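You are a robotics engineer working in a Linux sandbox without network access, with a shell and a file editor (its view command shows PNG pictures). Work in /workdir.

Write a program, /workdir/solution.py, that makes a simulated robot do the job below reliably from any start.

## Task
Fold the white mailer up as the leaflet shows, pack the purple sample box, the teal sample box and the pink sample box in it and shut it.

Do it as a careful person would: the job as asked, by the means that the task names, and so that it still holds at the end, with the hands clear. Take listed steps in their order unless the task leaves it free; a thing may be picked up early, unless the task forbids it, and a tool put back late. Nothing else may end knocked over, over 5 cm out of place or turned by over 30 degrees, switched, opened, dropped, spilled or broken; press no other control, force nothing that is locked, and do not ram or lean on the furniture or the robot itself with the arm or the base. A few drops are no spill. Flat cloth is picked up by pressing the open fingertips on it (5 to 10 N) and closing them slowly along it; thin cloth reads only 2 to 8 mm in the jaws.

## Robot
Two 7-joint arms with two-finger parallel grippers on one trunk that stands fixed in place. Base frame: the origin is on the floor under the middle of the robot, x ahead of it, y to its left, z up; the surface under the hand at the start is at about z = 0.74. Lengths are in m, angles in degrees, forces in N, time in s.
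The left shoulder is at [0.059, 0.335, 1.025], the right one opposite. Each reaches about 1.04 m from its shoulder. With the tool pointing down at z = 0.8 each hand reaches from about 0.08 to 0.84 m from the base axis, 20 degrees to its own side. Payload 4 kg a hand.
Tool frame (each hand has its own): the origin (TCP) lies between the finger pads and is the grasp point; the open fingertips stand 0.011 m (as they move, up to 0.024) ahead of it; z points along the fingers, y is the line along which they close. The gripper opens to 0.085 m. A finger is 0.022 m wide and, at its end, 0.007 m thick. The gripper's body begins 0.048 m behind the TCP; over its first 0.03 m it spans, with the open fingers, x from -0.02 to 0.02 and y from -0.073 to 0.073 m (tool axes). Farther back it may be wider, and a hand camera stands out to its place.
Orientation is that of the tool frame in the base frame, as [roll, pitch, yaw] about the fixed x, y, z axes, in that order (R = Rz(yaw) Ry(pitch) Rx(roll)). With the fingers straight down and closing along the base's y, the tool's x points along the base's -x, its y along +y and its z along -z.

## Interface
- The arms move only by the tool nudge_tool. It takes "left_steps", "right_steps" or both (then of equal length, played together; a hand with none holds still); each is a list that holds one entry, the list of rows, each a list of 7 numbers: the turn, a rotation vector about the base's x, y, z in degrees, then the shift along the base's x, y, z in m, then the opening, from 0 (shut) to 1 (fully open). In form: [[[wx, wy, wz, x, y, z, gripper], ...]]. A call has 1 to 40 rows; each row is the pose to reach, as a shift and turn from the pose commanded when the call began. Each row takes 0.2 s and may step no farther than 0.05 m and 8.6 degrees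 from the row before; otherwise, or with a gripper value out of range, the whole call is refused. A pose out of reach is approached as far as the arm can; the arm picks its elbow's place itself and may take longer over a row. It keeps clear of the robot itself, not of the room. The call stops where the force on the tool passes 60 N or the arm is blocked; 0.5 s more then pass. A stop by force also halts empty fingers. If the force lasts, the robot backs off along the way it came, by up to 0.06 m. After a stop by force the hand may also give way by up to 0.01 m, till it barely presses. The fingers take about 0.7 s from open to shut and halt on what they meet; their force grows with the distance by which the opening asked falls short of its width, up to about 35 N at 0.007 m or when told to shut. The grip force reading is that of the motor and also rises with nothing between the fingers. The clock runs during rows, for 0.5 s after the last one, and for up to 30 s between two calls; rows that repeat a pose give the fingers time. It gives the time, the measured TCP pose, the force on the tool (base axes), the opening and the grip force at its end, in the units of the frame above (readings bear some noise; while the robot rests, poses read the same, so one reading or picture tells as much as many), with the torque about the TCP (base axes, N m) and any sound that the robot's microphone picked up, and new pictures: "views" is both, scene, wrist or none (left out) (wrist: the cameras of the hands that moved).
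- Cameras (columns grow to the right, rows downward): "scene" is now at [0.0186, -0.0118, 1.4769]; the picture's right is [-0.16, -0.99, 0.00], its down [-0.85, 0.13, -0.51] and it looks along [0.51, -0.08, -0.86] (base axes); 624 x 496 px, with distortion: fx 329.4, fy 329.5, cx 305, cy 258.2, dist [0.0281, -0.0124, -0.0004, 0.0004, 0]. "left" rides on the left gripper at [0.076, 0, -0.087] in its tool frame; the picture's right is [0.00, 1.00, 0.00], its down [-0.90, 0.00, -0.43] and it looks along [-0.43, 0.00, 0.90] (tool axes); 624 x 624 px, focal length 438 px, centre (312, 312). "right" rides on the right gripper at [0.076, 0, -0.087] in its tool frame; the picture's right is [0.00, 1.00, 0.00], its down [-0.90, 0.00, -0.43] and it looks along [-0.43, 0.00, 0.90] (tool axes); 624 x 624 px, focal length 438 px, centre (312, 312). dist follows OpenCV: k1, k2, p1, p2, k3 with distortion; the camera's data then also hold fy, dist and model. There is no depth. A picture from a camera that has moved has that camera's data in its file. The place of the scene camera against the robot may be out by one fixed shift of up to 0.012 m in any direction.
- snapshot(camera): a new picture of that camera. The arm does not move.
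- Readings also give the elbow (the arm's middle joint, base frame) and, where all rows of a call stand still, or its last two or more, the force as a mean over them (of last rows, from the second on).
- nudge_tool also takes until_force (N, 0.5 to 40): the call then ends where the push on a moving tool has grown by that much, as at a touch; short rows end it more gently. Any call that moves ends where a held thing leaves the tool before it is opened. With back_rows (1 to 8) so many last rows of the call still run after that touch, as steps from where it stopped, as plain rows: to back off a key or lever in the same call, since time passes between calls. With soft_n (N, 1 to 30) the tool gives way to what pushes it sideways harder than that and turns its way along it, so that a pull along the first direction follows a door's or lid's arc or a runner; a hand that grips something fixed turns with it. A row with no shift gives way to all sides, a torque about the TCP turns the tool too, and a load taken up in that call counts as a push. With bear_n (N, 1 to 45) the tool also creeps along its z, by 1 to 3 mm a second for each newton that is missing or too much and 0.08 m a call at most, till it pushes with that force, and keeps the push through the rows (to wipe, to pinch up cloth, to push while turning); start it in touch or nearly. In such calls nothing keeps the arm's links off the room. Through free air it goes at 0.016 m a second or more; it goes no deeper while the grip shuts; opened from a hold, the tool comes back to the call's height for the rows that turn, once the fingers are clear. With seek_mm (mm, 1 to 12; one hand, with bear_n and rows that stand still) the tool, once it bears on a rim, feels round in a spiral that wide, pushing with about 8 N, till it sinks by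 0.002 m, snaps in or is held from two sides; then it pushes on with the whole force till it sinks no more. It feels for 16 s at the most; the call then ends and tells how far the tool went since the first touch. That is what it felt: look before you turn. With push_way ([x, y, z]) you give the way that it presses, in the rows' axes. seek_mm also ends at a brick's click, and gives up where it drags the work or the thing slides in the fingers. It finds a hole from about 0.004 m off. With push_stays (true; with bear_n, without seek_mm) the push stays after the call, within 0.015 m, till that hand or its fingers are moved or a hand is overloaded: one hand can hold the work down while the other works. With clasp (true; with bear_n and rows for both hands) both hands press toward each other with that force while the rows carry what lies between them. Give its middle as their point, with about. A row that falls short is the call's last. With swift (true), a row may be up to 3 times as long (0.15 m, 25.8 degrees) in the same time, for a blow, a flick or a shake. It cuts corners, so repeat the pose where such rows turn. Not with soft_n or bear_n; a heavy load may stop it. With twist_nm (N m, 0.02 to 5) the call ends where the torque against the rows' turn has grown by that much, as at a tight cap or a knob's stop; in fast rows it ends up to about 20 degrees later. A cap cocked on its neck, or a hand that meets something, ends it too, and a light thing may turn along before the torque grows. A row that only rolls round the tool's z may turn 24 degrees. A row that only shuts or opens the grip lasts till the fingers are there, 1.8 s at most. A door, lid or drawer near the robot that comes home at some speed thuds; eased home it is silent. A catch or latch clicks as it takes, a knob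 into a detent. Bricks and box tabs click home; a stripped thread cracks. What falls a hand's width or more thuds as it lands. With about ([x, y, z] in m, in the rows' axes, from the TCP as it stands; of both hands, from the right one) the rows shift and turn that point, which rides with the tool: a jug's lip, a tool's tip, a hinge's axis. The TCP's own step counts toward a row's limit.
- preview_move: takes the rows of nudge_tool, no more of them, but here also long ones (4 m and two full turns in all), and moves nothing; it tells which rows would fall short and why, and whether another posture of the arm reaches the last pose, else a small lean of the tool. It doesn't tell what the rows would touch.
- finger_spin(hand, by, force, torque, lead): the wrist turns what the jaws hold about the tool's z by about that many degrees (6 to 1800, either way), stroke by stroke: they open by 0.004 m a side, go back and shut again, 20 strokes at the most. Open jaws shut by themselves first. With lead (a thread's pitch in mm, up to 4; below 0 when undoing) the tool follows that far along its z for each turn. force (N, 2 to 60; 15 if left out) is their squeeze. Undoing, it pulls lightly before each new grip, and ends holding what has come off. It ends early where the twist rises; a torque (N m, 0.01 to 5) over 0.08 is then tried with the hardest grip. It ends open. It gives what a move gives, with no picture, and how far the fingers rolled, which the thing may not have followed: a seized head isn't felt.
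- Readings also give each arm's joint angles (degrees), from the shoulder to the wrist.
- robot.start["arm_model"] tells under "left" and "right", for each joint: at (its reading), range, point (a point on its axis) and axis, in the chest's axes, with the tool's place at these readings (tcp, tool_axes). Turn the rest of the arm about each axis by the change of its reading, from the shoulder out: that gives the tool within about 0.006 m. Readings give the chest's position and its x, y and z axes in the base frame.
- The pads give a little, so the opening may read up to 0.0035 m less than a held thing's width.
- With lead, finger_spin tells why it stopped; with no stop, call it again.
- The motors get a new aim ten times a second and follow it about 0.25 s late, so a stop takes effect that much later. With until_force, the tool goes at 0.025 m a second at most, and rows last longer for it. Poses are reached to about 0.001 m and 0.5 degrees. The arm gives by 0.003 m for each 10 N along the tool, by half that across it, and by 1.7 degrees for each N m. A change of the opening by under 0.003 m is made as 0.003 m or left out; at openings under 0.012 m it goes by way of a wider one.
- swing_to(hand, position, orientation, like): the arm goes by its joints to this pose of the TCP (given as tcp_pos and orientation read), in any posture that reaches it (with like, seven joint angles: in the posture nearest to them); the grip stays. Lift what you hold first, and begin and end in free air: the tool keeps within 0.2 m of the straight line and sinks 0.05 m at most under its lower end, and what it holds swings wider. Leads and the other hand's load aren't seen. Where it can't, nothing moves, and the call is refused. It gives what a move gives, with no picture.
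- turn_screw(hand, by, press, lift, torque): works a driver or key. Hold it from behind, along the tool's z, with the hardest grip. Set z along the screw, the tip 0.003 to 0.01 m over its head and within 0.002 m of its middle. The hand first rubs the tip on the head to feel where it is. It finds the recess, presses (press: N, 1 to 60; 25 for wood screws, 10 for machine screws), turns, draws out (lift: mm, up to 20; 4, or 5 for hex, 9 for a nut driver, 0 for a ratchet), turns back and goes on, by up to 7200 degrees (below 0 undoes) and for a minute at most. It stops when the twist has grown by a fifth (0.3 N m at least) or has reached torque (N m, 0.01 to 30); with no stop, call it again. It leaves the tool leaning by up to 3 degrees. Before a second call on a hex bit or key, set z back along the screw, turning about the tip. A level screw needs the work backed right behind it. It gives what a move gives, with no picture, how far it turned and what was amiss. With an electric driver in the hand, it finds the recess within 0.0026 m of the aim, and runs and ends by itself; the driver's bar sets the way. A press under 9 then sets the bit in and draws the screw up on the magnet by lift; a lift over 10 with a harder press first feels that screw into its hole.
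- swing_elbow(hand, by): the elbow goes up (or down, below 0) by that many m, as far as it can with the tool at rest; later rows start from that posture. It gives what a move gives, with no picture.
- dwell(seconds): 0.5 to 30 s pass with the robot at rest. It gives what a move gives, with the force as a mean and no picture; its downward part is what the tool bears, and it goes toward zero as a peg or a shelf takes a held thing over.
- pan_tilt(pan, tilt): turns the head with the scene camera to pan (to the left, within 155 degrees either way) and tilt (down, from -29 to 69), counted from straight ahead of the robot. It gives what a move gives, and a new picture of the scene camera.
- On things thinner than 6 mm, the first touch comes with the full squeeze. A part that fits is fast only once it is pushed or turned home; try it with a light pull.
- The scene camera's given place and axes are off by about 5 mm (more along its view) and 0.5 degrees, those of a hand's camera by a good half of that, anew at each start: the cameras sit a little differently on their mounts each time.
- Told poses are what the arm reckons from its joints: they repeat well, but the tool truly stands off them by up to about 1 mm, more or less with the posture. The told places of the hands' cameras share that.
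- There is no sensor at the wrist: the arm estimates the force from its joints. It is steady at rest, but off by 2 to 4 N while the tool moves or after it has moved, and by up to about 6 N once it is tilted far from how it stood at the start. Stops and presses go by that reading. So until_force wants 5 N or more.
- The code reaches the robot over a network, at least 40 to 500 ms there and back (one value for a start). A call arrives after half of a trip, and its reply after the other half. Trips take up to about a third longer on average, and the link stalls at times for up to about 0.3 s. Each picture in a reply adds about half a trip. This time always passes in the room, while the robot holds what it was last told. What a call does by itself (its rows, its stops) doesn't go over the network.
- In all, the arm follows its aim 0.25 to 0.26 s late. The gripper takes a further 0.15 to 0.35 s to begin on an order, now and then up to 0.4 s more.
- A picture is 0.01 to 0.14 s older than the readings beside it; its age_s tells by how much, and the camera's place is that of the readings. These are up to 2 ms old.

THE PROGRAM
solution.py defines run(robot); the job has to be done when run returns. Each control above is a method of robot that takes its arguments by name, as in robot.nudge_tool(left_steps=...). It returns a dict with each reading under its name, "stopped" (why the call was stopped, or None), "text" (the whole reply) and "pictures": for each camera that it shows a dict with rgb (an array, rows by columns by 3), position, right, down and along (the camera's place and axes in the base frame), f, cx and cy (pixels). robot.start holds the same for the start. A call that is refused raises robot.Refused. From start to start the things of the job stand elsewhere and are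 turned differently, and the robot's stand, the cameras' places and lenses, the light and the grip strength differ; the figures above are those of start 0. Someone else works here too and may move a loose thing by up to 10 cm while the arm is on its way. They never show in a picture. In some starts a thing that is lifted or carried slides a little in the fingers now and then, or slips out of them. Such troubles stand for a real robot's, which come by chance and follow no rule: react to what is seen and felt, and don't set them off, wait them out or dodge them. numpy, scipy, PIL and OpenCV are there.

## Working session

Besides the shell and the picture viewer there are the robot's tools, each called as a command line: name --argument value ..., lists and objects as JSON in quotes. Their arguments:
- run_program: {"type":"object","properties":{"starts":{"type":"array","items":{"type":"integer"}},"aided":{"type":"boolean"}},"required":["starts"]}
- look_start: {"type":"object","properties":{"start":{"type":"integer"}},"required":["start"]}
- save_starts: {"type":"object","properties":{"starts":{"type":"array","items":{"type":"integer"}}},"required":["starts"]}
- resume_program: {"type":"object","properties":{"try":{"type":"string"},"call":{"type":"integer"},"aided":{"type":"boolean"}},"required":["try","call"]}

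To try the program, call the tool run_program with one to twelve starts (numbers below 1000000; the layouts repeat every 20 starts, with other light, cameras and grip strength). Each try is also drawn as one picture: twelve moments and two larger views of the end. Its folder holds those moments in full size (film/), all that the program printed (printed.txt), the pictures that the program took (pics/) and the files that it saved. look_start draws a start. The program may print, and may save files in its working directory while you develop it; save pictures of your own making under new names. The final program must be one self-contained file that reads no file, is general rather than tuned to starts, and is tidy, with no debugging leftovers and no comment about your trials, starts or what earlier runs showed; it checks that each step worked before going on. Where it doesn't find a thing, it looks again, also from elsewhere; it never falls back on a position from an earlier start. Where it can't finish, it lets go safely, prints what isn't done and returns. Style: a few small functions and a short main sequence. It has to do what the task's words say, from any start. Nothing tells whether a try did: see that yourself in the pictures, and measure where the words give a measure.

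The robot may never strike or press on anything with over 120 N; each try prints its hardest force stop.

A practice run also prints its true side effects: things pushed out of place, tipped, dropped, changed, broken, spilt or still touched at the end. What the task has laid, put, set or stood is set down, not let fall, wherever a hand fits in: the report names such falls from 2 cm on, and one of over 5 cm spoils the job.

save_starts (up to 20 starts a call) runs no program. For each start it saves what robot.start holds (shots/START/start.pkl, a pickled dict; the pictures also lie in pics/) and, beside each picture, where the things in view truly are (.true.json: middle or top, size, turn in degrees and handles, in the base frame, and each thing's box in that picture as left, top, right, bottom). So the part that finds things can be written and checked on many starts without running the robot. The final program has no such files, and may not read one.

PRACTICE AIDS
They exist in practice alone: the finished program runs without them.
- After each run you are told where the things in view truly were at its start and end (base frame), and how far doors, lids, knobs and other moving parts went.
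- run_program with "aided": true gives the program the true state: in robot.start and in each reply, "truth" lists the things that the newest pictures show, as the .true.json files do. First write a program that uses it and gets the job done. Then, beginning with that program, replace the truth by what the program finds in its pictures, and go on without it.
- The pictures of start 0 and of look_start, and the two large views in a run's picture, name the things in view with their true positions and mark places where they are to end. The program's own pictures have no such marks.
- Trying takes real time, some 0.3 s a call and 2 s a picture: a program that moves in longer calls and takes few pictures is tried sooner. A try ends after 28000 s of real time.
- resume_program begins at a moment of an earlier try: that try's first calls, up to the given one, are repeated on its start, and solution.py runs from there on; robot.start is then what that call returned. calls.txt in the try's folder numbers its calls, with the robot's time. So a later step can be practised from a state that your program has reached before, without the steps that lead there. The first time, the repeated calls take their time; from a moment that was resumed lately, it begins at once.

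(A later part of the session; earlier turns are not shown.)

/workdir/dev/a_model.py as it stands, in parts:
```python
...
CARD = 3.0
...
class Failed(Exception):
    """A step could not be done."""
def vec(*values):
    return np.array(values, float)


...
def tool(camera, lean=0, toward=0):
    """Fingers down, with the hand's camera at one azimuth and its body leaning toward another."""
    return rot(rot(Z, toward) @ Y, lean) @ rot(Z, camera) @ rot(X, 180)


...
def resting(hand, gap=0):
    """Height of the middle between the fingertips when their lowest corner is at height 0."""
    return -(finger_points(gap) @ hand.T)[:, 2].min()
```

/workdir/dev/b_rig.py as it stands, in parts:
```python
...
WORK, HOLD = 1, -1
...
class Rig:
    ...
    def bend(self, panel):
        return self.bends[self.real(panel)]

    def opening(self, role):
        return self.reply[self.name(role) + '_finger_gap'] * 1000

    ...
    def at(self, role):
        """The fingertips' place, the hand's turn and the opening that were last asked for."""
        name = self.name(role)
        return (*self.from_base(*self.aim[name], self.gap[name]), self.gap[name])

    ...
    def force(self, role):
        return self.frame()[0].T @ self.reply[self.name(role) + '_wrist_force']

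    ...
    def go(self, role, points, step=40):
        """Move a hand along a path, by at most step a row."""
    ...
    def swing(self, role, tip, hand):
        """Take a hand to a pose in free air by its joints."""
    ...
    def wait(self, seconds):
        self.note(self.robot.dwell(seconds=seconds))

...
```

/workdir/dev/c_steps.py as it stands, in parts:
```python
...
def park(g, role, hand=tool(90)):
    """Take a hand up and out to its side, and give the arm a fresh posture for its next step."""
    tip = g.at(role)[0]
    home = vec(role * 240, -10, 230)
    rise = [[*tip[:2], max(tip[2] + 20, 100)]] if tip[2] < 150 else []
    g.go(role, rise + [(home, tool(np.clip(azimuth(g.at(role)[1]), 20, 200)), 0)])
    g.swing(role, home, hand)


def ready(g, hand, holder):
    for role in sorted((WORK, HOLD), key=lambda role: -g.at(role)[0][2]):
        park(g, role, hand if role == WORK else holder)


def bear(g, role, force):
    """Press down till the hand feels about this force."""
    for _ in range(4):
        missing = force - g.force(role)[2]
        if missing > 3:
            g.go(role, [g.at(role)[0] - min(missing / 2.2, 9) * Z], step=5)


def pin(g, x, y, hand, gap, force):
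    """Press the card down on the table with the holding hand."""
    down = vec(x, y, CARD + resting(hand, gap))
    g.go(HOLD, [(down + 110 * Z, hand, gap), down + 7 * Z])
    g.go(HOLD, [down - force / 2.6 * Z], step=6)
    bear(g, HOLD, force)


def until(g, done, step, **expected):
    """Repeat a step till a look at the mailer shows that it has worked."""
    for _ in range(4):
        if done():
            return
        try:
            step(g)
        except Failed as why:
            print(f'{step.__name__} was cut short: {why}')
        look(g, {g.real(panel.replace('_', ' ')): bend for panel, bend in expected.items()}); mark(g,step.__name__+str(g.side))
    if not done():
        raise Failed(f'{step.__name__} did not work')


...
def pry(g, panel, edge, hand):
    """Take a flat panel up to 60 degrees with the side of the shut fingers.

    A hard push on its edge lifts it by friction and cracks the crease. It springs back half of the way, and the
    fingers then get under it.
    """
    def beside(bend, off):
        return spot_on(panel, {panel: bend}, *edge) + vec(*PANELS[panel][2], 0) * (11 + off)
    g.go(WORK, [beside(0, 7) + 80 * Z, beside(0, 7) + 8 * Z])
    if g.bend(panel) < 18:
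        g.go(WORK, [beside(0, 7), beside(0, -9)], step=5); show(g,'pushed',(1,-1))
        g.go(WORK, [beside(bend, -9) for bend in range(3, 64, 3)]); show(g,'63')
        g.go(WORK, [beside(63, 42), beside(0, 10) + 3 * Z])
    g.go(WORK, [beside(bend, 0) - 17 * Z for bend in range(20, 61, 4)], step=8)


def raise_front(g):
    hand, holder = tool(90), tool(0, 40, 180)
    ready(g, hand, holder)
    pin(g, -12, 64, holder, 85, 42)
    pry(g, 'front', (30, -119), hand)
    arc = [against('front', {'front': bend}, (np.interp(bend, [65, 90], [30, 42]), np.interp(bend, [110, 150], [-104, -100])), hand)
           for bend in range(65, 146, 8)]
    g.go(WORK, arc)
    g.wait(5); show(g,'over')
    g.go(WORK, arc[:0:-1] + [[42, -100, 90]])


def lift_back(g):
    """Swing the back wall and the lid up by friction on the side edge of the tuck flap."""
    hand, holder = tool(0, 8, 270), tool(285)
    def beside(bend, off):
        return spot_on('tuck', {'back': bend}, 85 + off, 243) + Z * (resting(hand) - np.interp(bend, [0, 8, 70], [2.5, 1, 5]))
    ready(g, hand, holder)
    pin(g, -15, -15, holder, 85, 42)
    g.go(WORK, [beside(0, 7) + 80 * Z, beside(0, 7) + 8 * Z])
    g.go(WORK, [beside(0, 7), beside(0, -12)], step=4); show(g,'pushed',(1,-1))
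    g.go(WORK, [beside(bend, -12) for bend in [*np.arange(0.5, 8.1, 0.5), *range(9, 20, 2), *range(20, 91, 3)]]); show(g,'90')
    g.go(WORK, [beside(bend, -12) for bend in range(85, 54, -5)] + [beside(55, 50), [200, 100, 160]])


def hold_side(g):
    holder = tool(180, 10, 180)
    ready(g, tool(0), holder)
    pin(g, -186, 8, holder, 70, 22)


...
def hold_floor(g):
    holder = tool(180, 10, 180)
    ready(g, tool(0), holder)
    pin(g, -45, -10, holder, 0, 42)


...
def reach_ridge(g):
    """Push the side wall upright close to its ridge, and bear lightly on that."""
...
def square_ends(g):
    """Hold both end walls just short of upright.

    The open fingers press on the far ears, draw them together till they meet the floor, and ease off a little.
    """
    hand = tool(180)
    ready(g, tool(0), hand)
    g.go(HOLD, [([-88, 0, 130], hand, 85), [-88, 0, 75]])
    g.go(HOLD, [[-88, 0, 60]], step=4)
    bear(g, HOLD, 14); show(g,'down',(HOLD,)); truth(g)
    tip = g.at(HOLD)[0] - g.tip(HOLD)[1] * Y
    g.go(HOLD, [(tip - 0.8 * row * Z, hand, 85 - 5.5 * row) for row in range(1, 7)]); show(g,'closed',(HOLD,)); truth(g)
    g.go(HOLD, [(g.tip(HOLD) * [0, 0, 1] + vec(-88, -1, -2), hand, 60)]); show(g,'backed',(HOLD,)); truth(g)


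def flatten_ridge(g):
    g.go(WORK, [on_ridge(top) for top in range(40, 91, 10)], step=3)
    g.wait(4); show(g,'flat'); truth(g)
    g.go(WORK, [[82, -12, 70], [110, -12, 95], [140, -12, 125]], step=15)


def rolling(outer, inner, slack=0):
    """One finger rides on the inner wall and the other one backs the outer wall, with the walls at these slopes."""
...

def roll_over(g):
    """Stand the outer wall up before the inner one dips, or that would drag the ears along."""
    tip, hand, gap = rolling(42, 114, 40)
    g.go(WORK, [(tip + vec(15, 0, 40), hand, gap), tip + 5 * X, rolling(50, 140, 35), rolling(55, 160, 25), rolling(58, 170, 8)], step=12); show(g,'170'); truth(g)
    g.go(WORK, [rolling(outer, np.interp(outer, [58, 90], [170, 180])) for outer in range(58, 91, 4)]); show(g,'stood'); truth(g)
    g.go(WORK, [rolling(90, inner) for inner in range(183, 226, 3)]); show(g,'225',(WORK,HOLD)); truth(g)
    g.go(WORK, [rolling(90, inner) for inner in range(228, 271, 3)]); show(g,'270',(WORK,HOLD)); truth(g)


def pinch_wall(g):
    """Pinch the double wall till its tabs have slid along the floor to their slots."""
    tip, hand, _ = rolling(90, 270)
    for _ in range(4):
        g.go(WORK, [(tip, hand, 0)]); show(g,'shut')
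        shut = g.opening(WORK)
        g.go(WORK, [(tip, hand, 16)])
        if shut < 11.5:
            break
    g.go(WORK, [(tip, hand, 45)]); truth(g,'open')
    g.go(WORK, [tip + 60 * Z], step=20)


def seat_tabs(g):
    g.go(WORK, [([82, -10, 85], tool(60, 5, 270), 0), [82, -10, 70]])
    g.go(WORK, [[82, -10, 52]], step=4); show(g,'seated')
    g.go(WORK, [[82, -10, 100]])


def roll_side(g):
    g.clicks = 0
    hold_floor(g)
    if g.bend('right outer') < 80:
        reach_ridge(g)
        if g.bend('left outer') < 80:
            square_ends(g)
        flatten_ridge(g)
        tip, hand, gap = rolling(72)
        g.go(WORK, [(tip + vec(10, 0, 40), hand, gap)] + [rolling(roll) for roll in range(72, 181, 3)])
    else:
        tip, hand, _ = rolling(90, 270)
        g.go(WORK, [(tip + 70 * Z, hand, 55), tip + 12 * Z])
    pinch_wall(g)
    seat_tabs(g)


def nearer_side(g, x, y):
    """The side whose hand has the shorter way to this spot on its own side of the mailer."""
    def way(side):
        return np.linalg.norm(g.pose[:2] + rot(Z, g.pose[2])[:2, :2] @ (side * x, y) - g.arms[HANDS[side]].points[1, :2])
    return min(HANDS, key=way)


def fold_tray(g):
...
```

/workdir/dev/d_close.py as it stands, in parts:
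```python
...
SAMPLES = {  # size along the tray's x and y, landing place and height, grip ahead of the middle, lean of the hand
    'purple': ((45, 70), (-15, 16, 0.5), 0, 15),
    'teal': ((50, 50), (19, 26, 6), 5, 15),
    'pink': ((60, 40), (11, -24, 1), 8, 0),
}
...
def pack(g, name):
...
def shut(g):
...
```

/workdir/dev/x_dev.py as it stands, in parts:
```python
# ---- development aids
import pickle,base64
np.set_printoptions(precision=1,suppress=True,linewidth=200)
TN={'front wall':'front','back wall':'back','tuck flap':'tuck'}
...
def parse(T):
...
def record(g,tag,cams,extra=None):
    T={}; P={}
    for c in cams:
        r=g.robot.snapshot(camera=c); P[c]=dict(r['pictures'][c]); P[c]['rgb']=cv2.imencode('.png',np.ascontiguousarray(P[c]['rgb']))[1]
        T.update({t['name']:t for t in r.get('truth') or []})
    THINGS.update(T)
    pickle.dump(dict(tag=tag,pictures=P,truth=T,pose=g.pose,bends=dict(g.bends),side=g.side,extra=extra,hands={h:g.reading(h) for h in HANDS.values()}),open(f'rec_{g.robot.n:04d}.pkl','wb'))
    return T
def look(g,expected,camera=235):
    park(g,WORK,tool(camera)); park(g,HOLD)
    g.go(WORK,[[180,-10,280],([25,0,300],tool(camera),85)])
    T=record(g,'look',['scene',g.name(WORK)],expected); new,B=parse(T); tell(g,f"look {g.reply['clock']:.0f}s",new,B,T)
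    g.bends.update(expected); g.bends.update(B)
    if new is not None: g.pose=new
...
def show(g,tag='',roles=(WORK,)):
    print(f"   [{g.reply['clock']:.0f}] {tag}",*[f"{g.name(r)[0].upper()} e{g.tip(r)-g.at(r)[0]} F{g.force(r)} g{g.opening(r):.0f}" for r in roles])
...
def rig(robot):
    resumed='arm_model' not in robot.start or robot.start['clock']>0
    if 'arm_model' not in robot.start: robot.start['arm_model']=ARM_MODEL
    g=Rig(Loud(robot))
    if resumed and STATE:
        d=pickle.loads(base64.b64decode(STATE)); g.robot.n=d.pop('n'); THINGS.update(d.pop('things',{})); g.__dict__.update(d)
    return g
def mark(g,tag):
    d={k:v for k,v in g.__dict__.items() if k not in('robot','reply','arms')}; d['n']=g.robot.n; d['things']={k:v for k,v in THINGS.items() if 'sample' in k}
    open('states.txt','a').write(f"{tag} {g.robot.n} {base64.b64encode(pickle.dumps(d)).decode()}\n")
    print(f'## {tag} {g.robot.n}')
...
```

resume_program --try "053_start0" --call 206 --aided true

```text
start 0: the program ran to its end; ended at 757 s after 40 calls; force stops 0; side effects: mailer left front ear is still touched; mailer left back ear is still touched; mailer lid is still touched; picture: runs/059_start0/film.png
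truly, at the start (base frame, m): white mailer middle [0.348, -0.003, 0.741], turned -114.0 degrees; purple sample box middle [0.557, 0.227, 0.748], turned -35.0 degrees; white mailer inside top [0.352, -0.005, 0.743], turned -114.0 degrees; teal sample box middle [0.587, 0.12, 0.748], turned 122.0 degrees; pink sample box middle [0.464, -0.257, 0.748], turned -82.0 degrees; white mailer right lid wing middle [0.466, -0.167, 0.741], turned to 0.0 degrees (shut 90.0, open 0.0); white mailer left inner wall middle [0.426, 0.169, 0.741], turned to 0.0 degrees (shut 90.0, open 0.0); white mailer tuck flap middle [0.583, -0.109, 0.741], turned to -0.0 degrees (shut 90.0, open 0.0); white mailer lid middle [0.507, -0.075, 0.741], turned to -0.0 degrees (shut 90.0, open 0.0); white mailer left wall top middle [0.412, 0.138, 0.741], turned to 0.0 degrees (shut 90.0, open 0.0); white mailer right back ear middle [0.382, -0.139, 0.741], turned to 0.0 degrees (shut 90.0, open 0.0); white mailer left back ear middle [0.472, 0.061, 0.741], turned to 0.0 degrees (shut 90.0, open 0.0); white mailer left outer wall middle [0.398, 0.106, 0.741], turned to -0.0 degrees (shut 90.0, open 0.0); white mailer back wall middle [0.429, -0.04, 0.741], turned to -0.0 degrees (shut 90.0, open 0.0); white mailer left lid wing middle [0.549, 0.016, 0.741], turned to 0.0 degrees (shut 90.0, open 0.0); white mailer left front ear middle [0.314, 0.132, 0.741], turned to -0.0 degrees (shut 90.0, open 0.0)
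truly, at the end (base frame, m): white mailer middle [0.36, -0.017, 0.742], turned -109.0 degrees; purple sample box middle [0.557, 0.227, 0.748], turned -35.0 degrees; white mailer inside top [0.364, -0.018, 0.743], turned -109.0 degrees; pink sample box middle [0.464, -0.257, 0.748], turned -82.0 degrees; white mailer left back ear middle [0.42, 0.056, 0.773], turned to 82.9 degrees (shut 90.0, open 0.0); white mailer left front ear middle [0.358, 0.075, 0.772], turned to 88.3 degrees (shut 90.0, open 0.0); white mailer right wall top middle [0.333, -0.097, 0.804], turned to 93.2 degrees (shut 90.0, open 0.0); white mailer left lid wing middle [0.455, 0.057, 0.859], turned to -1.0 degrees (shut 90.0, open 0.0); white mailer right lid wing middle [0.39, -0.133, 0.859], turned to 0.2 degrees (shut 90.0, open 0.0); white mailer left outer wall middle [0.399, 0.097, 0.742], turned to 0.4 degrees (shut 90.0, open 0.0); white mailer right inner wall middle [0.334, -0.094, 0.773], turned to 86.2 degrees (shut 90.0, open 0.0); white mailer right outer wall middle [0.332, -0.1, 0.773], turned to 89.6 degrees (shut 90.0, open 0.0); white mailer right back ear middle [0.364, -0.108, 0.773], turned to 89.5 degrees (shut 90.0, open 0.0); white mailer left wall top middle [0.41, 0.13, 0.742], turned to -0.3 degrees (shut 90.0, open 0.0); white mailer lid middle [0.422, -0.038, 0.859], turned to -2.8 degrees (shut 90.0, open 0.0); white mailer front wall middle [0.307, 0.002, 0.773], turned to 89.8 degrees (shut 90.0, open 0.0)
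truly, parts that move: white mailer right lid wing turns from 90 (shut) to 0 (open) degrees: 0 at the start, 0 to 0.2 on the way, 0.2 at the end; white mailer left inner wall turns from 90 (shut) to 0 (open) degrees: 0 at the start, 0 to 0.3 on the way, 0.3 at the end; white mailer tuck flap turns from 90 (shut) to 0 (open) degrees: -0 at the start, -0 to 1 on the way, 1 at the end; white mailer lid turns from 90 (shut) to 0 (open) degrees: -0 at the start, -10.3 to 1.2 on the way, -2.8 at the end; white mailer left wall top turns from 90 (shut) to 0 (open) degrees: 0 at the start, -0.3 to 0 on the way, -0.3 at the end; white mailer right back ear turns from 90 (shut) to 0 (open) degrees: 0 at the start, 0 to 92.6 on the way, 89.5 at the end; white mailer left back ear turns from 90 (shut) to 0 (open) degrees: 0 at the start, 0 to 86.9 on the way, 82.9 at the end; white mailer left outer wall turns from 90 (shut) to 0 (open) degrees: -0 at the start, -0 to 0.4 on the way, 0.4 at the end
   [696] down L e[0.  2.3 6.4] F[-1.7 -1.1 12. ] g88
  T  [ 360.7  -15.9 -108.8]  back=80 front=85 lid=-4
   [704] closed L e[0.6 0.8 9.3] F[-0.4 -2.3 17.8] g52
  T  [ 360.7  -15.9 -108.8]  back=92 front=92 lid=-10
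   [706] backed L e[0.5 1.1 4.5] F[ 1.5 -0.3  7.6] g60
  T  [ 360.7  -15.9 -108.8]  back=87 front=89 lid=-2
## squared 219
   [712] ridge R e[-0.   0.4  2.8] F[2.6 1.1 7.7] g0
  T  [ 360.7  -16.  -108.8]  RBE=90 RI=61 RO=90 RT=28
   [720] flat R e[ 1.7  0.6 14.3] F[10.2  0.3 31.8] g0
  T  [ 360.7  -15.7 -108.8]  RBE=93 RFE=92 RI=32 RT=98
  T creased [ 360.7  -15.7 -108.8]  RO=52 RT=56
## creased 227
   [723]  L e[-0.1  1.1  4.3] F[2.1 0.7 7.8] g60
   [729] 170 R e[ 0.9 -0.2 -0.2] F[-1.5  3.  -1.6] g56
  T  [ 360.7  -15.7 -108.8]  RBE=85 RFE=90 RI=39 RO=57 RT=75
   [732] stood R e[1.2 0.1 0.1] F[2.5 1.4 1. ] g48
  T  [ 360.6  -15.5 -108.8]  RBE=90 RI=32 RO=90 RT=57
   [736] 225 R e[ 1.1 -0.1  0.1] F[0.6 1.7 1.2] g35 L e[-0.5  1.3  3.9] F[1.2 0.6 7.5] g60
  T  [ 361.   -13.8 -109.9]  LBE=87 LFE=93 RI=45 RT=90
   [740] 270 R e[-4.9  0.6  3.2] F[-4.5  3.2  3.7] g19 L e[0.8 1.3 4.1] F[2.1 0.7 7.7] g60
  T  [ 360.8  -15.4 -109.2]  LFE=91 RI=74
## rolled 235
   [742] shut R e[-4.8  0.5  3.4] F[-4.2  3.1  3.8] g19
   [746] shut R e[ 1.1 -0.   2.3] F[0.1 3.3 4.4] g10
  T open [ 360.4  -16.5 -108.8]  LBE=83 LFE=88 RI=100 RT=80
   [751]  L e[0.6 1.3 4. ] F[1.2 0.7 7.8] g60
   ! 244 nudge_tool heard: click, click
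   [755] seated R e[-0.2 -0.5 12.4] F[ 4.3 -0.1 30.7] g0
  T  [ 360.3  -16.7 -108.8]  RI=86 RT=93
```

```bash
cd /workdir; for r in 053_start2 052_start2 052_start4 052_start18 053_start0; do echo == $r; grep -v "look\|##" runs/$r/printed.txt | head -14 | cut -c1-170; done
```

```text
== 053_start2
   ! 22 nudge_tool right hand out of reach, : row 10 (row 10: joint 6, 7 at its end (1 is at the shoulder); short by 0.01 m and 5.0 degrees)
   [125] pushed L e[ 1.3 -6.5  0. ] F[  1.5 -11.1   2.1] g0 R e[ 0.5  4.8 28. ] F[-3.7 -7.3 36.8] g86
   [130] 63 L e[0.1 0.5 1.1] F[-1.1 -1.2 -0.3] g0
   [145] over L e[0.8 0.2 1. ] F[-1.  -1.   1.2] g0
   [207] pushed L e[ 0.3 -5.8  0.4] F[  1.5 -10.4   1.7] g0 R e[ 0.3  4.  28.9] F[-2.4 -9.4 38.8] g86
   [213] 63 L e[ 0.3 -2.6 -0.8] F[-1.2 -3.5 -2.1] g0
   [227] over L e[-0.4 -2.8  2.5] F[ 0.6 -5.2  4.1] g0
   [298] pushed L e[2.9 1.5 4. ] F[ 3.7 -1.1  3.6] g0 R e[-6.6  4.7 26. ] F[-10.3  -9.4  41.3] g84
   [310] 90 L e[-0.3 -0.8  0.2] F[-0.6  0.9 -0.5] g0
   ! 98 nudge_tool right hand out of reach, : row 12 (row 12: joint 6, 7 at its end (1 is at the shoulder); short by 0.019 m and 6.0 degrees)
   [390] pushed L e[2.1 1.3 3.9] F[2.4 1.  5.7] g0 R e[-6.7  4.6 27. ] F[ -9.2 -11.   41.5] g84
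   [401] 90 L e[0.  0.  0.1] F[-0.6  1.1  0.7] g0
   ! 120 nudge_tool right hand out of reach, : row 12 (row 12: joint 7 at its end (1 is at the shoulder); short by 0.019 m and 6.0 degrees)
   [482] pushed L e[3.  1.6 4.1] F[3.5 0.8 4. ] g0 R e[-6.3  4.7 26.8] F[-10.2  -8.9  41.4] g84
== 052_start2
   [86] pushed L e[ 1.  -6.1  0.4] F[ 0.4 -8.8  2.7] g0 R e[-0.3  3.4 18.1] F[-1.1 -2.4 24. ] g86
   [91] 63 L e[0.3 0.7 1.1] F[-0.8 -0.3 -0.4] g0
   [105] over L e[0.3 0.7 0.6] F[-1.  -0.9  0.8] g0
   [147] pushed L e[ 0.5 -6.1  0.3] F[  0.6 -11.3   2.3] g0 R e[-0.3  3.8 18. ] F[ 0.9 -3.2 22.7] g86
   [153] 63 L e[0.5 0.2 0.3] F[-0.6  0.8  0.3] g0
   [167] over L e[0.1 0.6 0.3] F[-1.1 -0.5  0. ] g0
   [207] pushed L e[ 0.8 -5.8 -0.1] F[  1.6 -11.7   3.1] g0 R e[-0.1  4.1 18.1] F[-0.1 -4.1 23.5] g86
   [213] 63 L e[-0.5  0.6  0.6] F[-0.1  0.2 -0.9] g0
   [228] over L e[-0.2  0.5  0.5] F[-0.6 -0.9  1.5] g0
   [268] pushed L e[ 0.2 -6.1  0.3] F[ 0.7 -9.2  1.4] g0 R e[ 0.5  4.1 18.3] F[-0.7 -3.3 20.9] g86
   [274] 63 L e[-0.   0.6  0.9] F[-0.8 -1.4 -1.1] g0
   [288] over L e[-0.6  0.4  0.8] F[ 0.2 -0.7 -0.8] g0
NOT DONE raise_front did not work

== 052_start4
   [79] pushed L e[ 1.  -8.   0.2] F[ -0.  -10.7  -0.1] g0 R e[ 0.7  1.6 18.3] F[-4.4 -4.5 37.9] g86
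   [84] 63 L e[ 0.4 -3.2  1.7] F[ 1.9 -5.4  2.8] g0
   [97] over L e[-0.2 -3.3  3.7] F[ 1.2 -8.8  7.2] g0
   [140] pushed L e[8.3 0.6 1.6] F[12.2 -1.3  5. ] g0 R e[ 0.7  1.1 19.5] F[-5.6 -5.4 46.5] g86
   [151] 90 L e[ 8.   0.9 -2. ] F[12.6  0.7 -0.8] g0
   [204] over L e[ 0.1 -0.  -0. ] F[-1.8  1.7 -0.2] g0
   ! 69 nudge_tool stopped in row 3 (right hand): the held thing left the tool
   [256] right back ear R e[-0.  -0.9  0.2] F[ 2.  -0.4 -0.6] g0
   [271] right front ear R e[ 0.2 -0.3 -0.2] F[ 0.9  0.7 -0.3] g0
   ! 88 nudge_tool stopped in row 2 (left hand): the held thing left the tool
   [321] right back ear L e[ 0.5 -0.3  0.7] F[ 0.  -1.1 -0.2] g0
   [336] right front ear L e[ 0.3 -0.5  0.3] F[ 0.7 -1.7 -2.2] g0
   ! 107 nudge_tool stopped in row 3 (right hand): the held thing left the tool
   ! 109 nudge_tool left hand out of reach, approached as far as the arm can: row 21 (row 21: joint 6, 7 at its end (1 is at the shoulder); short by 0.012 m and 8.0 degre
== 052_start18
   ! 32 nudge_tool right hand out of reach, approached as far as the arm can: row 2 (row 2: the arm would meet the robot's body; short by 0.004 m and 0.0 degrees)
   [69] pushed R e[0. 0. 0.] F[-0.6 -1.1  2.2] g0 L e[ 1.1 -0.6 18.5] F[-3.6  1.  46.4] g86
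   [74] 63 R e[0.4 0.3 0.9] F[-0.5 -1.2  0. ] g0
   [88] over R e[0.1 1.3 1.6] F[-0.4 -0.7  2.3] g0
   [125] pushed R e[-0.2 -8.9  2. ] F[  1.2 -16.    2.6] g0 L e[ 0.4 -0.3 18.4] F[-4.9  1.5 47.2] g86
   [130] 63 R e[0.  0.9 1.5] F[-0.5  0.1  0.4] g0
   [143] over R e[ 0.7 -3.2  6.4] F[  1.6 -11.4  12.7] g0
   [183] pushed R e[8.5 1.8 2.1] F[ 9.8 -0.6  2.8] g0 L e[ 0.8  0.9 19.5] F[-6.3 -2.8 50.7] g86
   ! 70 nudge_tool right hand out of reach, approached as far as the arm can: row 6 (row 6: the arm would meet the other arm; short by 0.004 m and 0.0 degrees)
   [193] 90 R e[0. 0. 0.] F[11.5  2.7  1.9] g0
   ! 73 nudge_tool stopped in row 3 (left hand): the held thing left the tool
   [242] over R e[-8.1 -1.6  1.2] F[1.  1.6 2.8] g0
   ! 87 nudge_tool stopped in row 2 (left hand): the held thing left the tool
   [291] right back ear L e[ 0.1 -0.4  1. ] F[ 1.8 -0.3 -0.1] g0
== 053_start0
   ! 34 nudge_tool left hand out of reach, : row 13 (row 13: joint 6, 7 at its end (1 is at the shoulder); short by 0.004 m and 2.0 degrees)
   [111] pushed R e[ 1.4 -7.   0.1] F[ 0.5 -9.3 -0.8] g0 L e[ 0.6  2.2 19.3] F[-2.5 -2.1 39.1] g86
   [116] 63 R e[ 0.6 -0.7 -0.1] F[-0.8  0.1 -3.2] g0
   [130] over R e[-0.2 -3.5  3.5] F[ 2.8 -6.8  7.5] g0
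   [190] pushed R e[7.4 3.5 1.5] F[11.6  4.3  6. ] g0 L e[-6.2  1.9 18. ] F[-11.7  -6.8  40.3] g84
   [200] 90 R e[ 6.1  1.5 -2.6] F[ 9.4  4.7 -3.2] g0
   ! 71 nudge_tool left hand out of reach, : row 14 (row 14: joint 6, 7 at its end (1 is at the shoulder); short by 0.025 m and 8.0 degrees)
   [272] over R e[ 0.7 -0.4  0.4] F[-2.5  2.4  0.9] g0
  T  [ 357.5  -14.8 -108. ]  back=136 LBE=-2 lid=11
   ! 89 nudge_tool stopped in row 3 (left hand): LEFT; RESET
   [350] right back ear L e[0.7 0.4 0.4] F[ 0.2  0.8 -0.1] g0
  T  [ 356.7  -15.  -108. ]  back=81 LBE=73
   [376] right back ear L e[-0.3  0.4 -0.1] F[ 2.2  0.7 -0.9] g0
  T  [ 356.6  -14.8 -108. ] t1 back=61 LBE=147
```

```bash
cd /workdir; python3 - <<'EOF'
p='dev/c_steps.py'; s=open(p).read()
old=s[s.index("def bear"):s.index("def until")]
new='''def bear(g, role, force):
    """Lean on the card till the hand feels about this force (NaN: any along that axis)."""
    for _ in range(5):
        missing = np.nan_to_num(force - g.force(role))
        if abs(missing).max() > 3:
            g.go(role, [g.at(role)[0] - np.clip(missing / (2, 2, 2.2), -8, 8)], step=5)


def pin(g, x, y, hand, gap, force):
    """Press the card down on the table with the holding hand, braced against the push that is to come."""
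    down = vec(x, y, CARD + resting(hand, gap))
    g.go(HOLD, [(down + 110 * Z, hand, gap), down + 7 * Z])
    g.go(HOLD, [down - force[2] / 3 * Z], step=6)
    bear(g, HOLD, force); show(g,'pinned',(HOLD,))


'''
s=s.replace(old,new)
s=s.replace("pin(g, -12, 64, holder, 85, 42)","pin(g, -12, 64, holder, 85, (0, 6, 42))")
s=s.replace("pin(g, -15, -15, holder, 85, 42)","pin(g, -15, -15, holder, 85, (-4, 0, 42))")
s=s.replace("pin(g, -186, 8, holder, 70, 22)","pin(g, -186, 8, holder, 70, (0, 0, 22))")
s=s.replace("pin(g, -45, -10, holder, 0, 42)","pin(g, -45, -10, holder, 0, (-6, 0, 42))")
s=s.replace("bear(g, HOLD, 14)","bear(g, HOLD, (np.nan, np.nan, 14))")
s=s.replace("vec(-88, -1, -2), hand, 60)","vec(-88, -1, -2), hand, 61.5)")
s=s.replace("""        g.go(WORK, [beside(0, 7), beside(0, -9)], step=5); show(g,'pushed',(1,-1))
        g.go(WORK, [beside(bend, -9) for bend in range(3, 64, 3)]); show(g,'63')""","""        g.go(WORK, [beside(0, 7), beside(0, -12)], step=5); show(g,'pushed',(1,-1))
        g.go(WORK, [beside(bend, np.interp(bend, [15, 40], [-12, -9])) for bend in range(3, 64, 3)]); show(g,'63')""")
s=s.replace("""range(20, 91, 3)]]); show(g,'90')
""","""range(20, 91, 3)]]); show(g,'90')
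    g.wait(2)
""")
old=s[s.index("def roll_side"):s.index("def nearer_side")]
new='''def roll_side(g):
    g.clicks = 0
    if g.bend('right outer') < 80:
        (square_ends if g.bend('left outer') < 80 else hold_floor)(g)
        reach_ridge(g)
        flatten_ridge(g)
        roll_over(g)
    else:
        hold_floor(g)
        tip, hand, _ = rolling(90, 270)
        g.go(WORK, [(tip + 70 * Z, hand, 55), tip + 12 * Z])
    pinch_wall(g)
    seat_tabs(g)


'''
s=s.replace(old,new)
s=s.replace("""    tip, hand, _ = rolling(90, 270)
    for _ in range(4):""","""    tip, hand, _ = rolling(90, 270)
    if g.opening(WORK) > 58:
        raise Failed('the side wall is stuck between the fingers')
    for _ in range(4):""")
s=s.replace("""    tip = g.at(role)[0]
    home =""","""    if g.opening(role) > g.at(role)[2] + 6:
        g.go(role, [(*g.at(role)[:2], min(85, g.opening(role) + 15))])
    tip = g.at(role)[0]
    home =""")
s=s.replace("""def roll_over(g):
""","""def roll_over(g):
""")
open(p,'w').write(s)
p='dev/x_dev.py'; s=open(p).read()
s=s.replace("import pickle,base64\n","import pickle,base64,builtins\ndef print(*a):\n    with open('log.txt','a') as f: builtins.print(*a,file=f)\n    if str(a[0]).startswith(('NOT','DONE')) or ECHO: builtins.print(*a)\nECHO=False\n")
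open(p,'w').write(s)
EOF
cat > dev/e.py <<'EOF'
VERBOSE=True
def survey(g):
    g.pose=vec(400,0,-90)
    for role in (WORK,HOLD):
        tip,hand,gap=g.at(role); g.go(role,[[*tip[:2],max(tip[2],290)]])
    for role in (WORK,HOLD): g.swing(role,[role*300,-10,300],tool(90))
    T=record(g,'first',['scene']); g.pose=parse(T)[0]
    for g.side in (1,-1):
        look(g,{},55); look(g,{})
def run(robot):
    g=rig(robot)
    try:
        if not g.robot.n: survey(g); mark(g,'survey')
        fold_tray(g)
        for name in SAMPLES: pack(g,name)
        shut(g)
        print('DONE')
        ready(g,tool(90),tool(90))
    except (Failed,robot.Refused) as why: print('NOT DONE',why)
EOF
sed -i 's/def look(g,expected,camera=235)/def look(g,expected,camera=228)/' dev/x_dev.py
sed -i 's/^    for _ in range(4):\n        if done/XX/' dev/c_steps.py
echo 'STATE=""' > dev/state.py; dev/mk dev/e.py; grep -n "look" runs/052_start18/printed.txt | head -5
```

```text
1:  T look 23s [311.6  56.  -94. ]  
2:  T look 30s [311.6  56.  -94. ]  
3:  T look 42s [311.6  56.  -94. ]  
4:  T look 50s [311.6  56.  -94. ]  
10:  T look 104s [311.6  57.  -94. ]  
```

run_program --starts '[2,18,11,5]' --aided true

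```text
start 2: the program ran to its end; ended at 1164 s after 389 calls; force stops 0; side effects: none; picture: runs/060_start2/film.png
truly, at the start (base frame, m): white mailer middle [0.563, 0.008, 0.741], turned -74.0 degrees; purple sample box middle [0.797, 0.233, 0.748], turned 76.0 degrees; white mailer inside top [0.566, 0.009, 0.743], turned -74.0 degrees; teal sample box middle [0.698, 0.267, 0.748], turned -164.0 degrees; pink sample box middle [0.658, -0.263, 0.748], turned 46.0 degrees; white mailer left inner wall middle [0.51, 0.19, 0.741], turned to 0.0 degrees (shut 90.0, open 0.0); white mailer right front ear middle [0.51, -0.121, 0.741], turned to -0.0 degrees (shut 90.0, open 0.0); white mailer left wall top middle [0.52, 0.157, 0.741], turned to 0.0 degrees (shut 90.0, open 0.0); white mailer right wall top middle [0.606, -0.14, 0.741], turned to 0.0 degrees (shut 90.0, open 0.0); white mailer right outer wall middle [0.596, -0.107, 0.741], turned to -0.0 degrees (shut 90.0, open 0.0); white mailer right inner wall middle [0.615, -0.173, 0.741], turned to 0.0 degrees (shut 90.0, open 0.0); white mailer left outer wall middle [0.529, 0.124, 0.741], turned to -0.0 degrees (shut 90.0, open 0.0); white mailer front wall middle [0.478, -0.016, 0.741], turned to 0.0 degrees (shut 90.0, open 0.0); white mailer left back ear middle [0.615, 0.138, 0.741], turned to 0.0 degrees (shut 90.0, open 0.0); white mailer right back ear middle [0.676, -0.073, 0.741], turned to 0.0 degrees (shut 90.0, open 0.0); white mailer left front ear middle [0.449, 0.09, 0.741], turned to -0.0 degrees (shut 90.0, open 0.0)
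truly, at the end (base frame, m): white mailer middle [0.553, 0.004, 0.741], turned -75.0 degrees; purple sample box middle [0.797, 0.233, 0.748], turned 76.0 degrees; white mailer inside top [0.557, 0.005, 0.743], turned -75.0 degrees; teal sample box middle [0.698, 0.267, 0.748], turned -164.0 degrees; pink sample box middle [0.658, -0.263, 0.748], turned 46.0 degrees; white mailer tuck flap middle [0.653, 0.031, 0.936], turned to 0.7 degrees (shut 90.0, open 0.0); white mailer lid middle [0.634, 0.025, 0.856], turned to -1.3 degrees (shut 90.0, open 0.0); white mailer left lid wing middle [0.609, 0.123, 0.856], turned to -1.0 degrees (shut 90.0, open 0.0); white mailer right lid wing middle [0.66, -0.072, 0.857], turned to 0.1 degrees (shut 90.0, open 0.0); white mailer right inner wall middle [0.578, -0.091, 0.809], turned to 64.8 degrees (shut 90.0, open 0.0); white mailer left inner wall middle [0.505, 0.187, 0.742], turned to 0.1 degrees (shut 90.0, open 0.0); white mailer left front ear middle [0.491, 0.08, 0.777], turned to 80.4 degrees (shut 90.0, open 0.0); white mailer left wall top middle [0.513, 0.154, 0.742], turned to -0.2 degrees (shut 90.0, open 0.0); white mailer left back ear middle [0.568, 0.101, 0.776], turned to 77.7 degrees (shut 90.0, open 0.0); white mailer right wall top middle [0.585, -0.119, 0.794], turned to 41.8 degrees (shut 90.0, open 0.0); white mailer left outer wall middle [0.522, 0.12, 0.742], turned to 0.3 degrees (shut 90.0, open 0.0)
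truly, parts that move: white mailer left inner wall turns from 90 (shut) to 0 (open) degrees: 0 at the start, 0 to 0.3 on the way, 0.1 at the end; white mailer right front ear turns from 90 (shut) to 0 (open) degrees: -0 at the start, -0 to 155.1 on the way, 89.4 at the end; white mailer left wall top turns from 90 (shut) to 0 (open) degrees: 0 at the start, -0.3 to 0 on the way, -0.2 at the end; white mailer right wall top turns from 90 (shut) to 0 (open) degrees: 0 at the start, -0.9 to 79.4 on the way, 41.8 at the end; white mailer right outer wall turns from 90 (shut) to 0 (open) degrees: -0 at the start, -0 to 92.1 on the way, 51.5 at the end; white mailer right inner wall turns from 90 (shut) to 0 (open) degrees: 0 at the start, -0.1 to 111.4 on the way, 64.8 at the end; white mailer left outer wall turns from 90 (shut) to 0 (open) degrees: -0 at the start, -0 to 0.7 on the way, 0.3 at the end; white mailer front wall turns from 90 (shut) to 0 (open) degrees: 0 at the start, 0 to 128.1 on the way, 86.6 at the end
NOT DONE roll_side did not work

start 18: the program ran to its end; ended at 1328 s after 507 calls; force stops 0; side effects: none; picture: runs/060_start18/film.png
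truly, at the start (base frame, m): white mailer middle [0.312, 0.056, 0.741], turned -94.0 degrees; purple sample box middle [0.479, 0.264, 0.748], turned 115.0 degrees; white mailer inside top [0.316, 0.056, 0.743], turned -94.0 degrees; teal sample box middle [0.616, 0.3, 0.748], turned -155.0 degrees; pink sample box middle [0.539, -0.146, 0.748], turned -22.0 degrees; white mailer right lid wing middle [0.479, -0.057, 0.741], turned to 0.0 degrees (shut 90.0, open 0.0); white mailer right back ear middle [0.39, -0.06, 0.741], turned to 0.0 degrees (shut 90.0, open 0.0); white mailer lid middle [0.486, 0.043, 0.741], turned to -0.0 degrees (shut 90.0, open 0.0); white mailer back wall middle [0.4, 0.05, 0.741], turned to -0.0 degrees (shut 90.0, open 0.0); white mailer tuck flap middle [0.568, 0.038, 0.741], turned to -0.0 degrees (shut 90.0, open 0.0); white mailer right outer wall middle [0.303, -0.064, 0.741], turned to -0.0 degrees (shut 90.0, open 0.0); white mailer right wall top middle [0.3, -0.098, 0.741], turned to 0.0 degrees (shut 90.0, open 0.0); white mailer right inner wall middle [0.298, -0.133, 0.741], turned to 0.0 degrees (shut 90.0, open 0.0); white mailer left back ear middle [0.406, 0.16, 0.741], turned to 0.0 degrees (shut 90.0, open 0.0); white mailer left lid wing middle [0.493, 0.143, 0.741], turned to 0.0 degrees (shut 90.0, open 0.0); white mailer left inner wall middle [0.325, 0.245, 0.741], turned to 0.0 degrees (shut 90.0, open 0.0)
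truly, at the end (base frame, m): white mailer middle [0.32, 0.063, 0.741], turned -94.0 degrees; white mailer left wall top middle [0.325, 0.148, 0.804], turned to 93.2 degrees (shut 90.0, open 0.0); white mailer right wall top middle [0.314, -0.023, 0.804], turned to 92.9 degrees (shut 90.0, open 0.0); white mailer left outer wall middle [0.325, 0.151, 0.773], turned to 89.6 degrees (shut 90.0, open 0.0); white mailer right outer wall middle [0.314, -0.026, 0.773], turned to 89.6 degrees (shut 90.0, open 0.0); white mailer right lid wing middle [0.317, -0.012, 0.779], turned to 96.0 degrees (shut 90.0, open 0.0); white mailer left lid wing middle [0.326, 0.136, 0.78], turned to 97.3 degrees (shut 90.0, open 0.0); white mailer right front ear middle [0.283, -0.02, 0.772], turned to 89.5 degrees (shut 90.0, open 0.0); white mailer left front ear middle [0.293, 0.149, 0.772], turned to 89.5 degrees (shut 90.0, open 0.0); white mailer left inner wall middle [0.325, 0.144, 0.773], turned to 86.2 degrees (shut 90.0, open 0.0); white mailer right inner wall middle [0.315, -0.019, 0.773], turned to 86.5 degrees (shut 90.0, open 0.0); white mailer lid middle [0.321, 0.062, 0.803], turned to 91.5 degrees (shut 90.0, open 0.0); white mailer tuck flap middle [0.266, 0.066, 0.773], turned to 88.1 degrees (shut 90.0, open 0.0); white mailer front wall middle [0.263, 0.066, 0.773], turned to 89.6 degrees (shut 90.0, open 0.0); white mailer back wall middle [0.376, 0.059, 0.773], turned to 90.5 degrees (shut 90.0, open 0.0); roller bush middle [0.5, 0.52, 0.745], turned -90.0 degrees
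truly, parts that move: white mailer right lid wing turns from 90 (shut) to 0 (open) degrees: 0 at the start, -1.4 to 167 on the way, 96 at the end; white mailer right back ear turns from 90 (shut) to 0 (open) degrees: 0 at the start, -1.3 to 143 on the way, 89.5 at the end; white mailer lid turns from 90 (shut) to 0 (open) degrees: -0 at the start, -10.3 to 91.5 on the way, 91.5 at the end; white mailer back wall turns from 90 (shut) to 0 (open) degrees: -0 at the start, -0 to 92.4 on the way, 90.5 at the end; white mailer tuck flap turns from 90 (shut) to 0 (open) degrees: -0 at the start, -2.1 to 105.6 on the way, 88.1 at the end; white mailer right outer wall turns from 90 (shut) to 0 (open) degrees: -0 at the start, -0.1 to 90.7 on the way, 89.6 at the end; white mailer right wall top turns from 90 (shut) to 0 (open) degrees: 0 at the start, -0.3 to 98.8 on the way, 92.9 at the end; white mailer right inner wall turns from 90 (shut) to 0 (open) degrees: 0 at the start, 0 to 108.6 on the way, 86.5 at the end
DONE

start 11: the program ran to its end; ended at 1135 s after 391 calls; force stops 0; side effects: none; picture: runs/060_start11/film.png
truly, at the start (base frame, m): white mailer middle [0.472, -0.162, 0.741], turned -71.0 degrees; purple sample box middle [0.567, 0.172, 0.748], turned 108.0 degrees; white mailer inside top [0.476, -0.161, 0.743], turned -71.0 degrees; teal sample box middle [0.731, 0.076, 0.748], turned -20.0 degrees; pink sample box middle [0.734, -0.282, 0.748], turned -11.0 degrees; white mailer right outer wall middle [0.51, -0.276, 0.741], turned to -0.0 degrees (shut 90.0, open 0.0); white mailer right front ear middle [0.425, -0.294, 0.741], turned to -0.0 degrees (shut 90.0, open 0.0); white mailer right wall top middle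 [0.521, -0.309, 0.741], turned to 0.0 degrees (shut 90.0, open 0.0); white mailer right inner wall middle [0.532, -0.342, 0.741], turned to 0.0 degrees (shut 90.0, open 0.0); white mailer front wall middle [0.389, -0.191, 0.741], turned to 0.0 degrees (shut 90.0, open 0.0); white mailer right back ear middle [0.589, -0.239, 0.741], turned to 0.0 degrees (shut 90.0, open 0.0); white mailer back wall middle [0.555, -0.134, 0.741], turned to -0.0 degrees (shut 90.0, open 0.0); white mailer right lid wing middle [0.67, -0.202, 0.741], turned to 0.0 degrees (shut 90.0, open 0.0); white mailer left inner wall middle [0.411, 0.017, 0.741], turned to 0.0 degrees (shut 90.0, open 0.0); white mailer left front ear middle [0.355, -0.086, 0.741], turned to -0.0 degrees (shut 90.0, open 0.0); white mailer left back ear middle [0.519, -0.031, 0.741], turned to 0.0 degrees (shut 90.0, open 0.0)
truly, at the end (base frame, m): white mailer middle [0.48, -0.169, 0.741], turned -73.0 degrees; purple sample box middle [0.567, 0.172, 0.748], turned 108.0 degrees; white mailer inside top [0.484, -0.168, 0.743], turned -73.0 degrees; teal sample box middle [0.731, 0.076, 0.748], turned -20.0 degrees; pink sample box middle [0.734, -0.282, 0.748], turned -11.0 degrees; white mailer tuck flap middle [0.578, -0.14, 0.937], turned to 0.7 degrees (shut 90.0, open 0.0); white mailer lid middle [0.56, -0.146, 0.856], turned to -0.8 degrees (shut 90.0, open 0.0); white mailer left lid wing middle [0.532, -0.049, 0.856], turned to -1.1 degrees (shut 90.0, open 0.0); white mailer right lid wing middle [0.589, -0.242, 0.857], turned to 0.1 degrees (shut 90.0, open 0.0); white mailer right inner wall middle [0.508, -0.265, 0.809], turned to 72.2 degrees (shut 90.0, open 0.0); white mailer left inner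 wall middle [0.426, 0.012, 0.742], turned to 0.1 degrees (shut 90.0, open 0.0); white mailer left front ear middle [0.416, -0.092, 0.776], turned to 72.5 degrees (shut 90.0, open 0.0); white mailer left wall top middle [0.436, -0.021, 0.742], turned to -0.2 degrees (shut 90.0, open 0.0); white mailer left back ear middle [0.492, -0.067, 0.776], turned to 65.9 degrees (shut 90.0, open 0.0); white mailer right wall top middle [0.516, -0.292, 0.794], turned to 33.9 degrees (shut 90.0, open 0.0); white mailer left outer wall middle [0.445, -0.054, 0.742], turned to 0.6 degrees (shut 90.0, open 0.0)
truly, parts that move: white mailer right outer wall turns from 90 (shut) to 0 (open) degrees: -0 at the start, -0 to 90.9 on the way, 51.4 at the end; white mailer right front ear turns from 90 (shut) to 0 (open) degrees: -0 at the start, -0.5 to 154.9 on the way, 89.4 at the end; white mailer right wall top turns from 90 (shut) to 0 (open) degrees: 0 at the start, -0.6 to 71.9 on the way, 33.9 at the end; white mailer right inner wall turns from 90 (shut) to 0 (open) degrees: 0 at the start, 0 to 123.6 on the way, 72.2 at the end; white mailer front wall turns from 90 (shut) to 0 (open) degrees: 0 at the start, 0 to 134.4 on the way, 89.6 at the end; white mailer right back ear turns from 90 (shut) to 0 (open) degrees: 0 at the start, -2 to 141.7 on the way, 81.2 at the end; white mailer back wall turns from 90 (shut) to 0 (open) degrees: -0 at the start, -0 to 89.7 on the way, 83.3 at the end; white mailer right lid wing turns from 90 (shut) to 0 (open) degrees: 0 at the start, 0 to 0.1 on the way, 0.1 at the end
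NOT DONE roll_side did not work

start 5: the program ran to its end; ended at 849 s after 312 calls; force stops 1, the hardest at 60 N; side effects: none; picture: runs/060_start5/film.png
truly, at the start (base frame, m): white mailer middle [0.415, -0.044, 0.741], turned -98.0 degrees; purple sample box middle [0.525, 0.21, 0.748], turned -73.0 degrees; white mailer inside top [0.419, -0.045, 0.743], turned -98.0 degrees; teal sample box middle [0.714, 0.06, 0.748], turned -88.0 degrees; pink sample box middle [0.493, -0.244, 0.748], turned -85.0 degrees; white mailer left inner wall middle [0.441, 0.143, 0.741], turned to 0.0 degrees (shut 90.0, open 0.0); white mailer right back ear middle [0.487, -0.165, 0.741], turned to 0.0 degrees (shut 90.0, open 0.0); white mailer right lid wing middle [0.575, -0.167, 0.741], turned to 0.0 degrees (shut 90.0, open 0.0); white mailer left wall top middle [0.436, 0.109, 0.741], turned to 0.0 degrees (shut 90.0, open 0.0); white mailer right wall top middle [0.395, -0.198, 0.741], turned to -0.0 degrees (shut 90.0, open 0.0); white mailer right outer wall middle [0.399, -0.163, 0.741], turned to -0.0 degrees (shut 90.0, open 0.0); white mailer right inner wall middle [0.39, -0.232, 0.741], turned to 0.0 degrees (shut 90.0, open 0.0); white mailer left outer wall middle [0.432, 0.074, 0.741], turned to -0.0 degrees (shut 90.0, open 0.0); white mailer left back ear middle [0.516, 0.053, 0.741], turned to 0.0 degrees (shut 90.0, open 0.0); white mailer back wall middle [0.503, -0.056, 0.741], turned to -0.0 degrees (shut 90.0, open 0.0); white mailer lid middle [0.588, -0.068, 0.741], turned to -0.0 degrees (shut 90.0, open 0.0)
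truly, at the end (base frame, m): white mailer middle [0.417, -0.051, 0.742], turned -98.0 degrees; purple sample box middle [0.525, 0.21, 0.748], turned -73.0 degrees; white mailer inside top [0.421, -0.051, 0.743], turned -98.0 degrees; teal sample box middle [0.714, 0.06, 0.748], turned -88.0 degrees; pink sample box middle [0.496, -0.224, 0.748], turned -85.0 degrees; white mailer tuck flap middle [0.527, -0.066, 0.934], turned to 0.9 degrees (shut 90.0, open 0.0); white mailer lid middle [0.505, -0.063, 0.855], turned to -0.9 degrees (shut 90.0, open 0.0); white mailer left lid wing middle [0.519, 0.036, 0.855], turned to -1.0 degrees (shut 90.0, open 0.0); white mailer right lid wing middle [0.491, -0.162, 0.855], turned to 0.1 degrees (shut 90.0, open 0.0); white mailer left inner wall middle [0.443, 0.137, 0.742], turned to 0.1 degrees (shut 90.0, open 0.0); white mailer left wall top middle [0.439, 0.103, 0.742], turned to -0.2 degrees (shut 90.0, open 0.0); white mailer left back ear middle [0.47, 0.032, 0.777], turned to 80.7 degrees (shut 90.0, open 0.0); white mailer left front ear middle [0.392, 0.039, 0.776], turned to 89.3 degrees (shut 90.0, open 0.0); white mailer left outer wall middle [0.434, 0.068, 0.742], turned to 0.1 degrees (shut 90.0, open 0.0); white mailer front wall middle [0.355, -0.042, 0.772], turned to 79.4 degrees (shut 90.0, open 0.0); white mailer back wall middle [0.481, -0.06, 0.772], turned to 74.5 degrees (shut 90.0, open 0.0)
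truly, parts that move: white mailer left inner wall turns from 90 (shut) to 0 (open) degrees: 0 at the start, 0 to 0.7 on the way, 0.1 at the end; white mailer right back ear turns from 90 (shut) to 0 (open) degrees: 0 at the start, -1.3 to 0.1 on the way, -1 at the end; white mailer right lid wing turns from 90 (shut) to 0 (open) degrees: 0 at the start, 0 to 0.2 on the way, 0.1 at the end; white mailer left wall top turns from 90 (shut) to 0 (open) degrees: 0 at the start, -0.3 to 1.2 on the way, -0.2 at the end; white mailer right wall top turns from 90 (shut) to 0 (open) degrees: -0 at the start, -1.3 to 8.4 on the way, -1.1 at the end; white mailer right outer wall turns from 90 (shut) to 0 (open) degrees: -0 at the start, -0.1 to 0.3 on the way, 0.1 at the end; white mailer right inner wall turns from 90 (shut) to 0 (open) degrees: 0 at the start, 0 to 60.5 on the way, 28.7 at the end; white mailer left outer wall turns from 90 (shut) to 0 (open) degrees: -0 at the start, -0.1 to 0.2 on the way, 0.1 at the end
NOT DONE roll_side did not work
```

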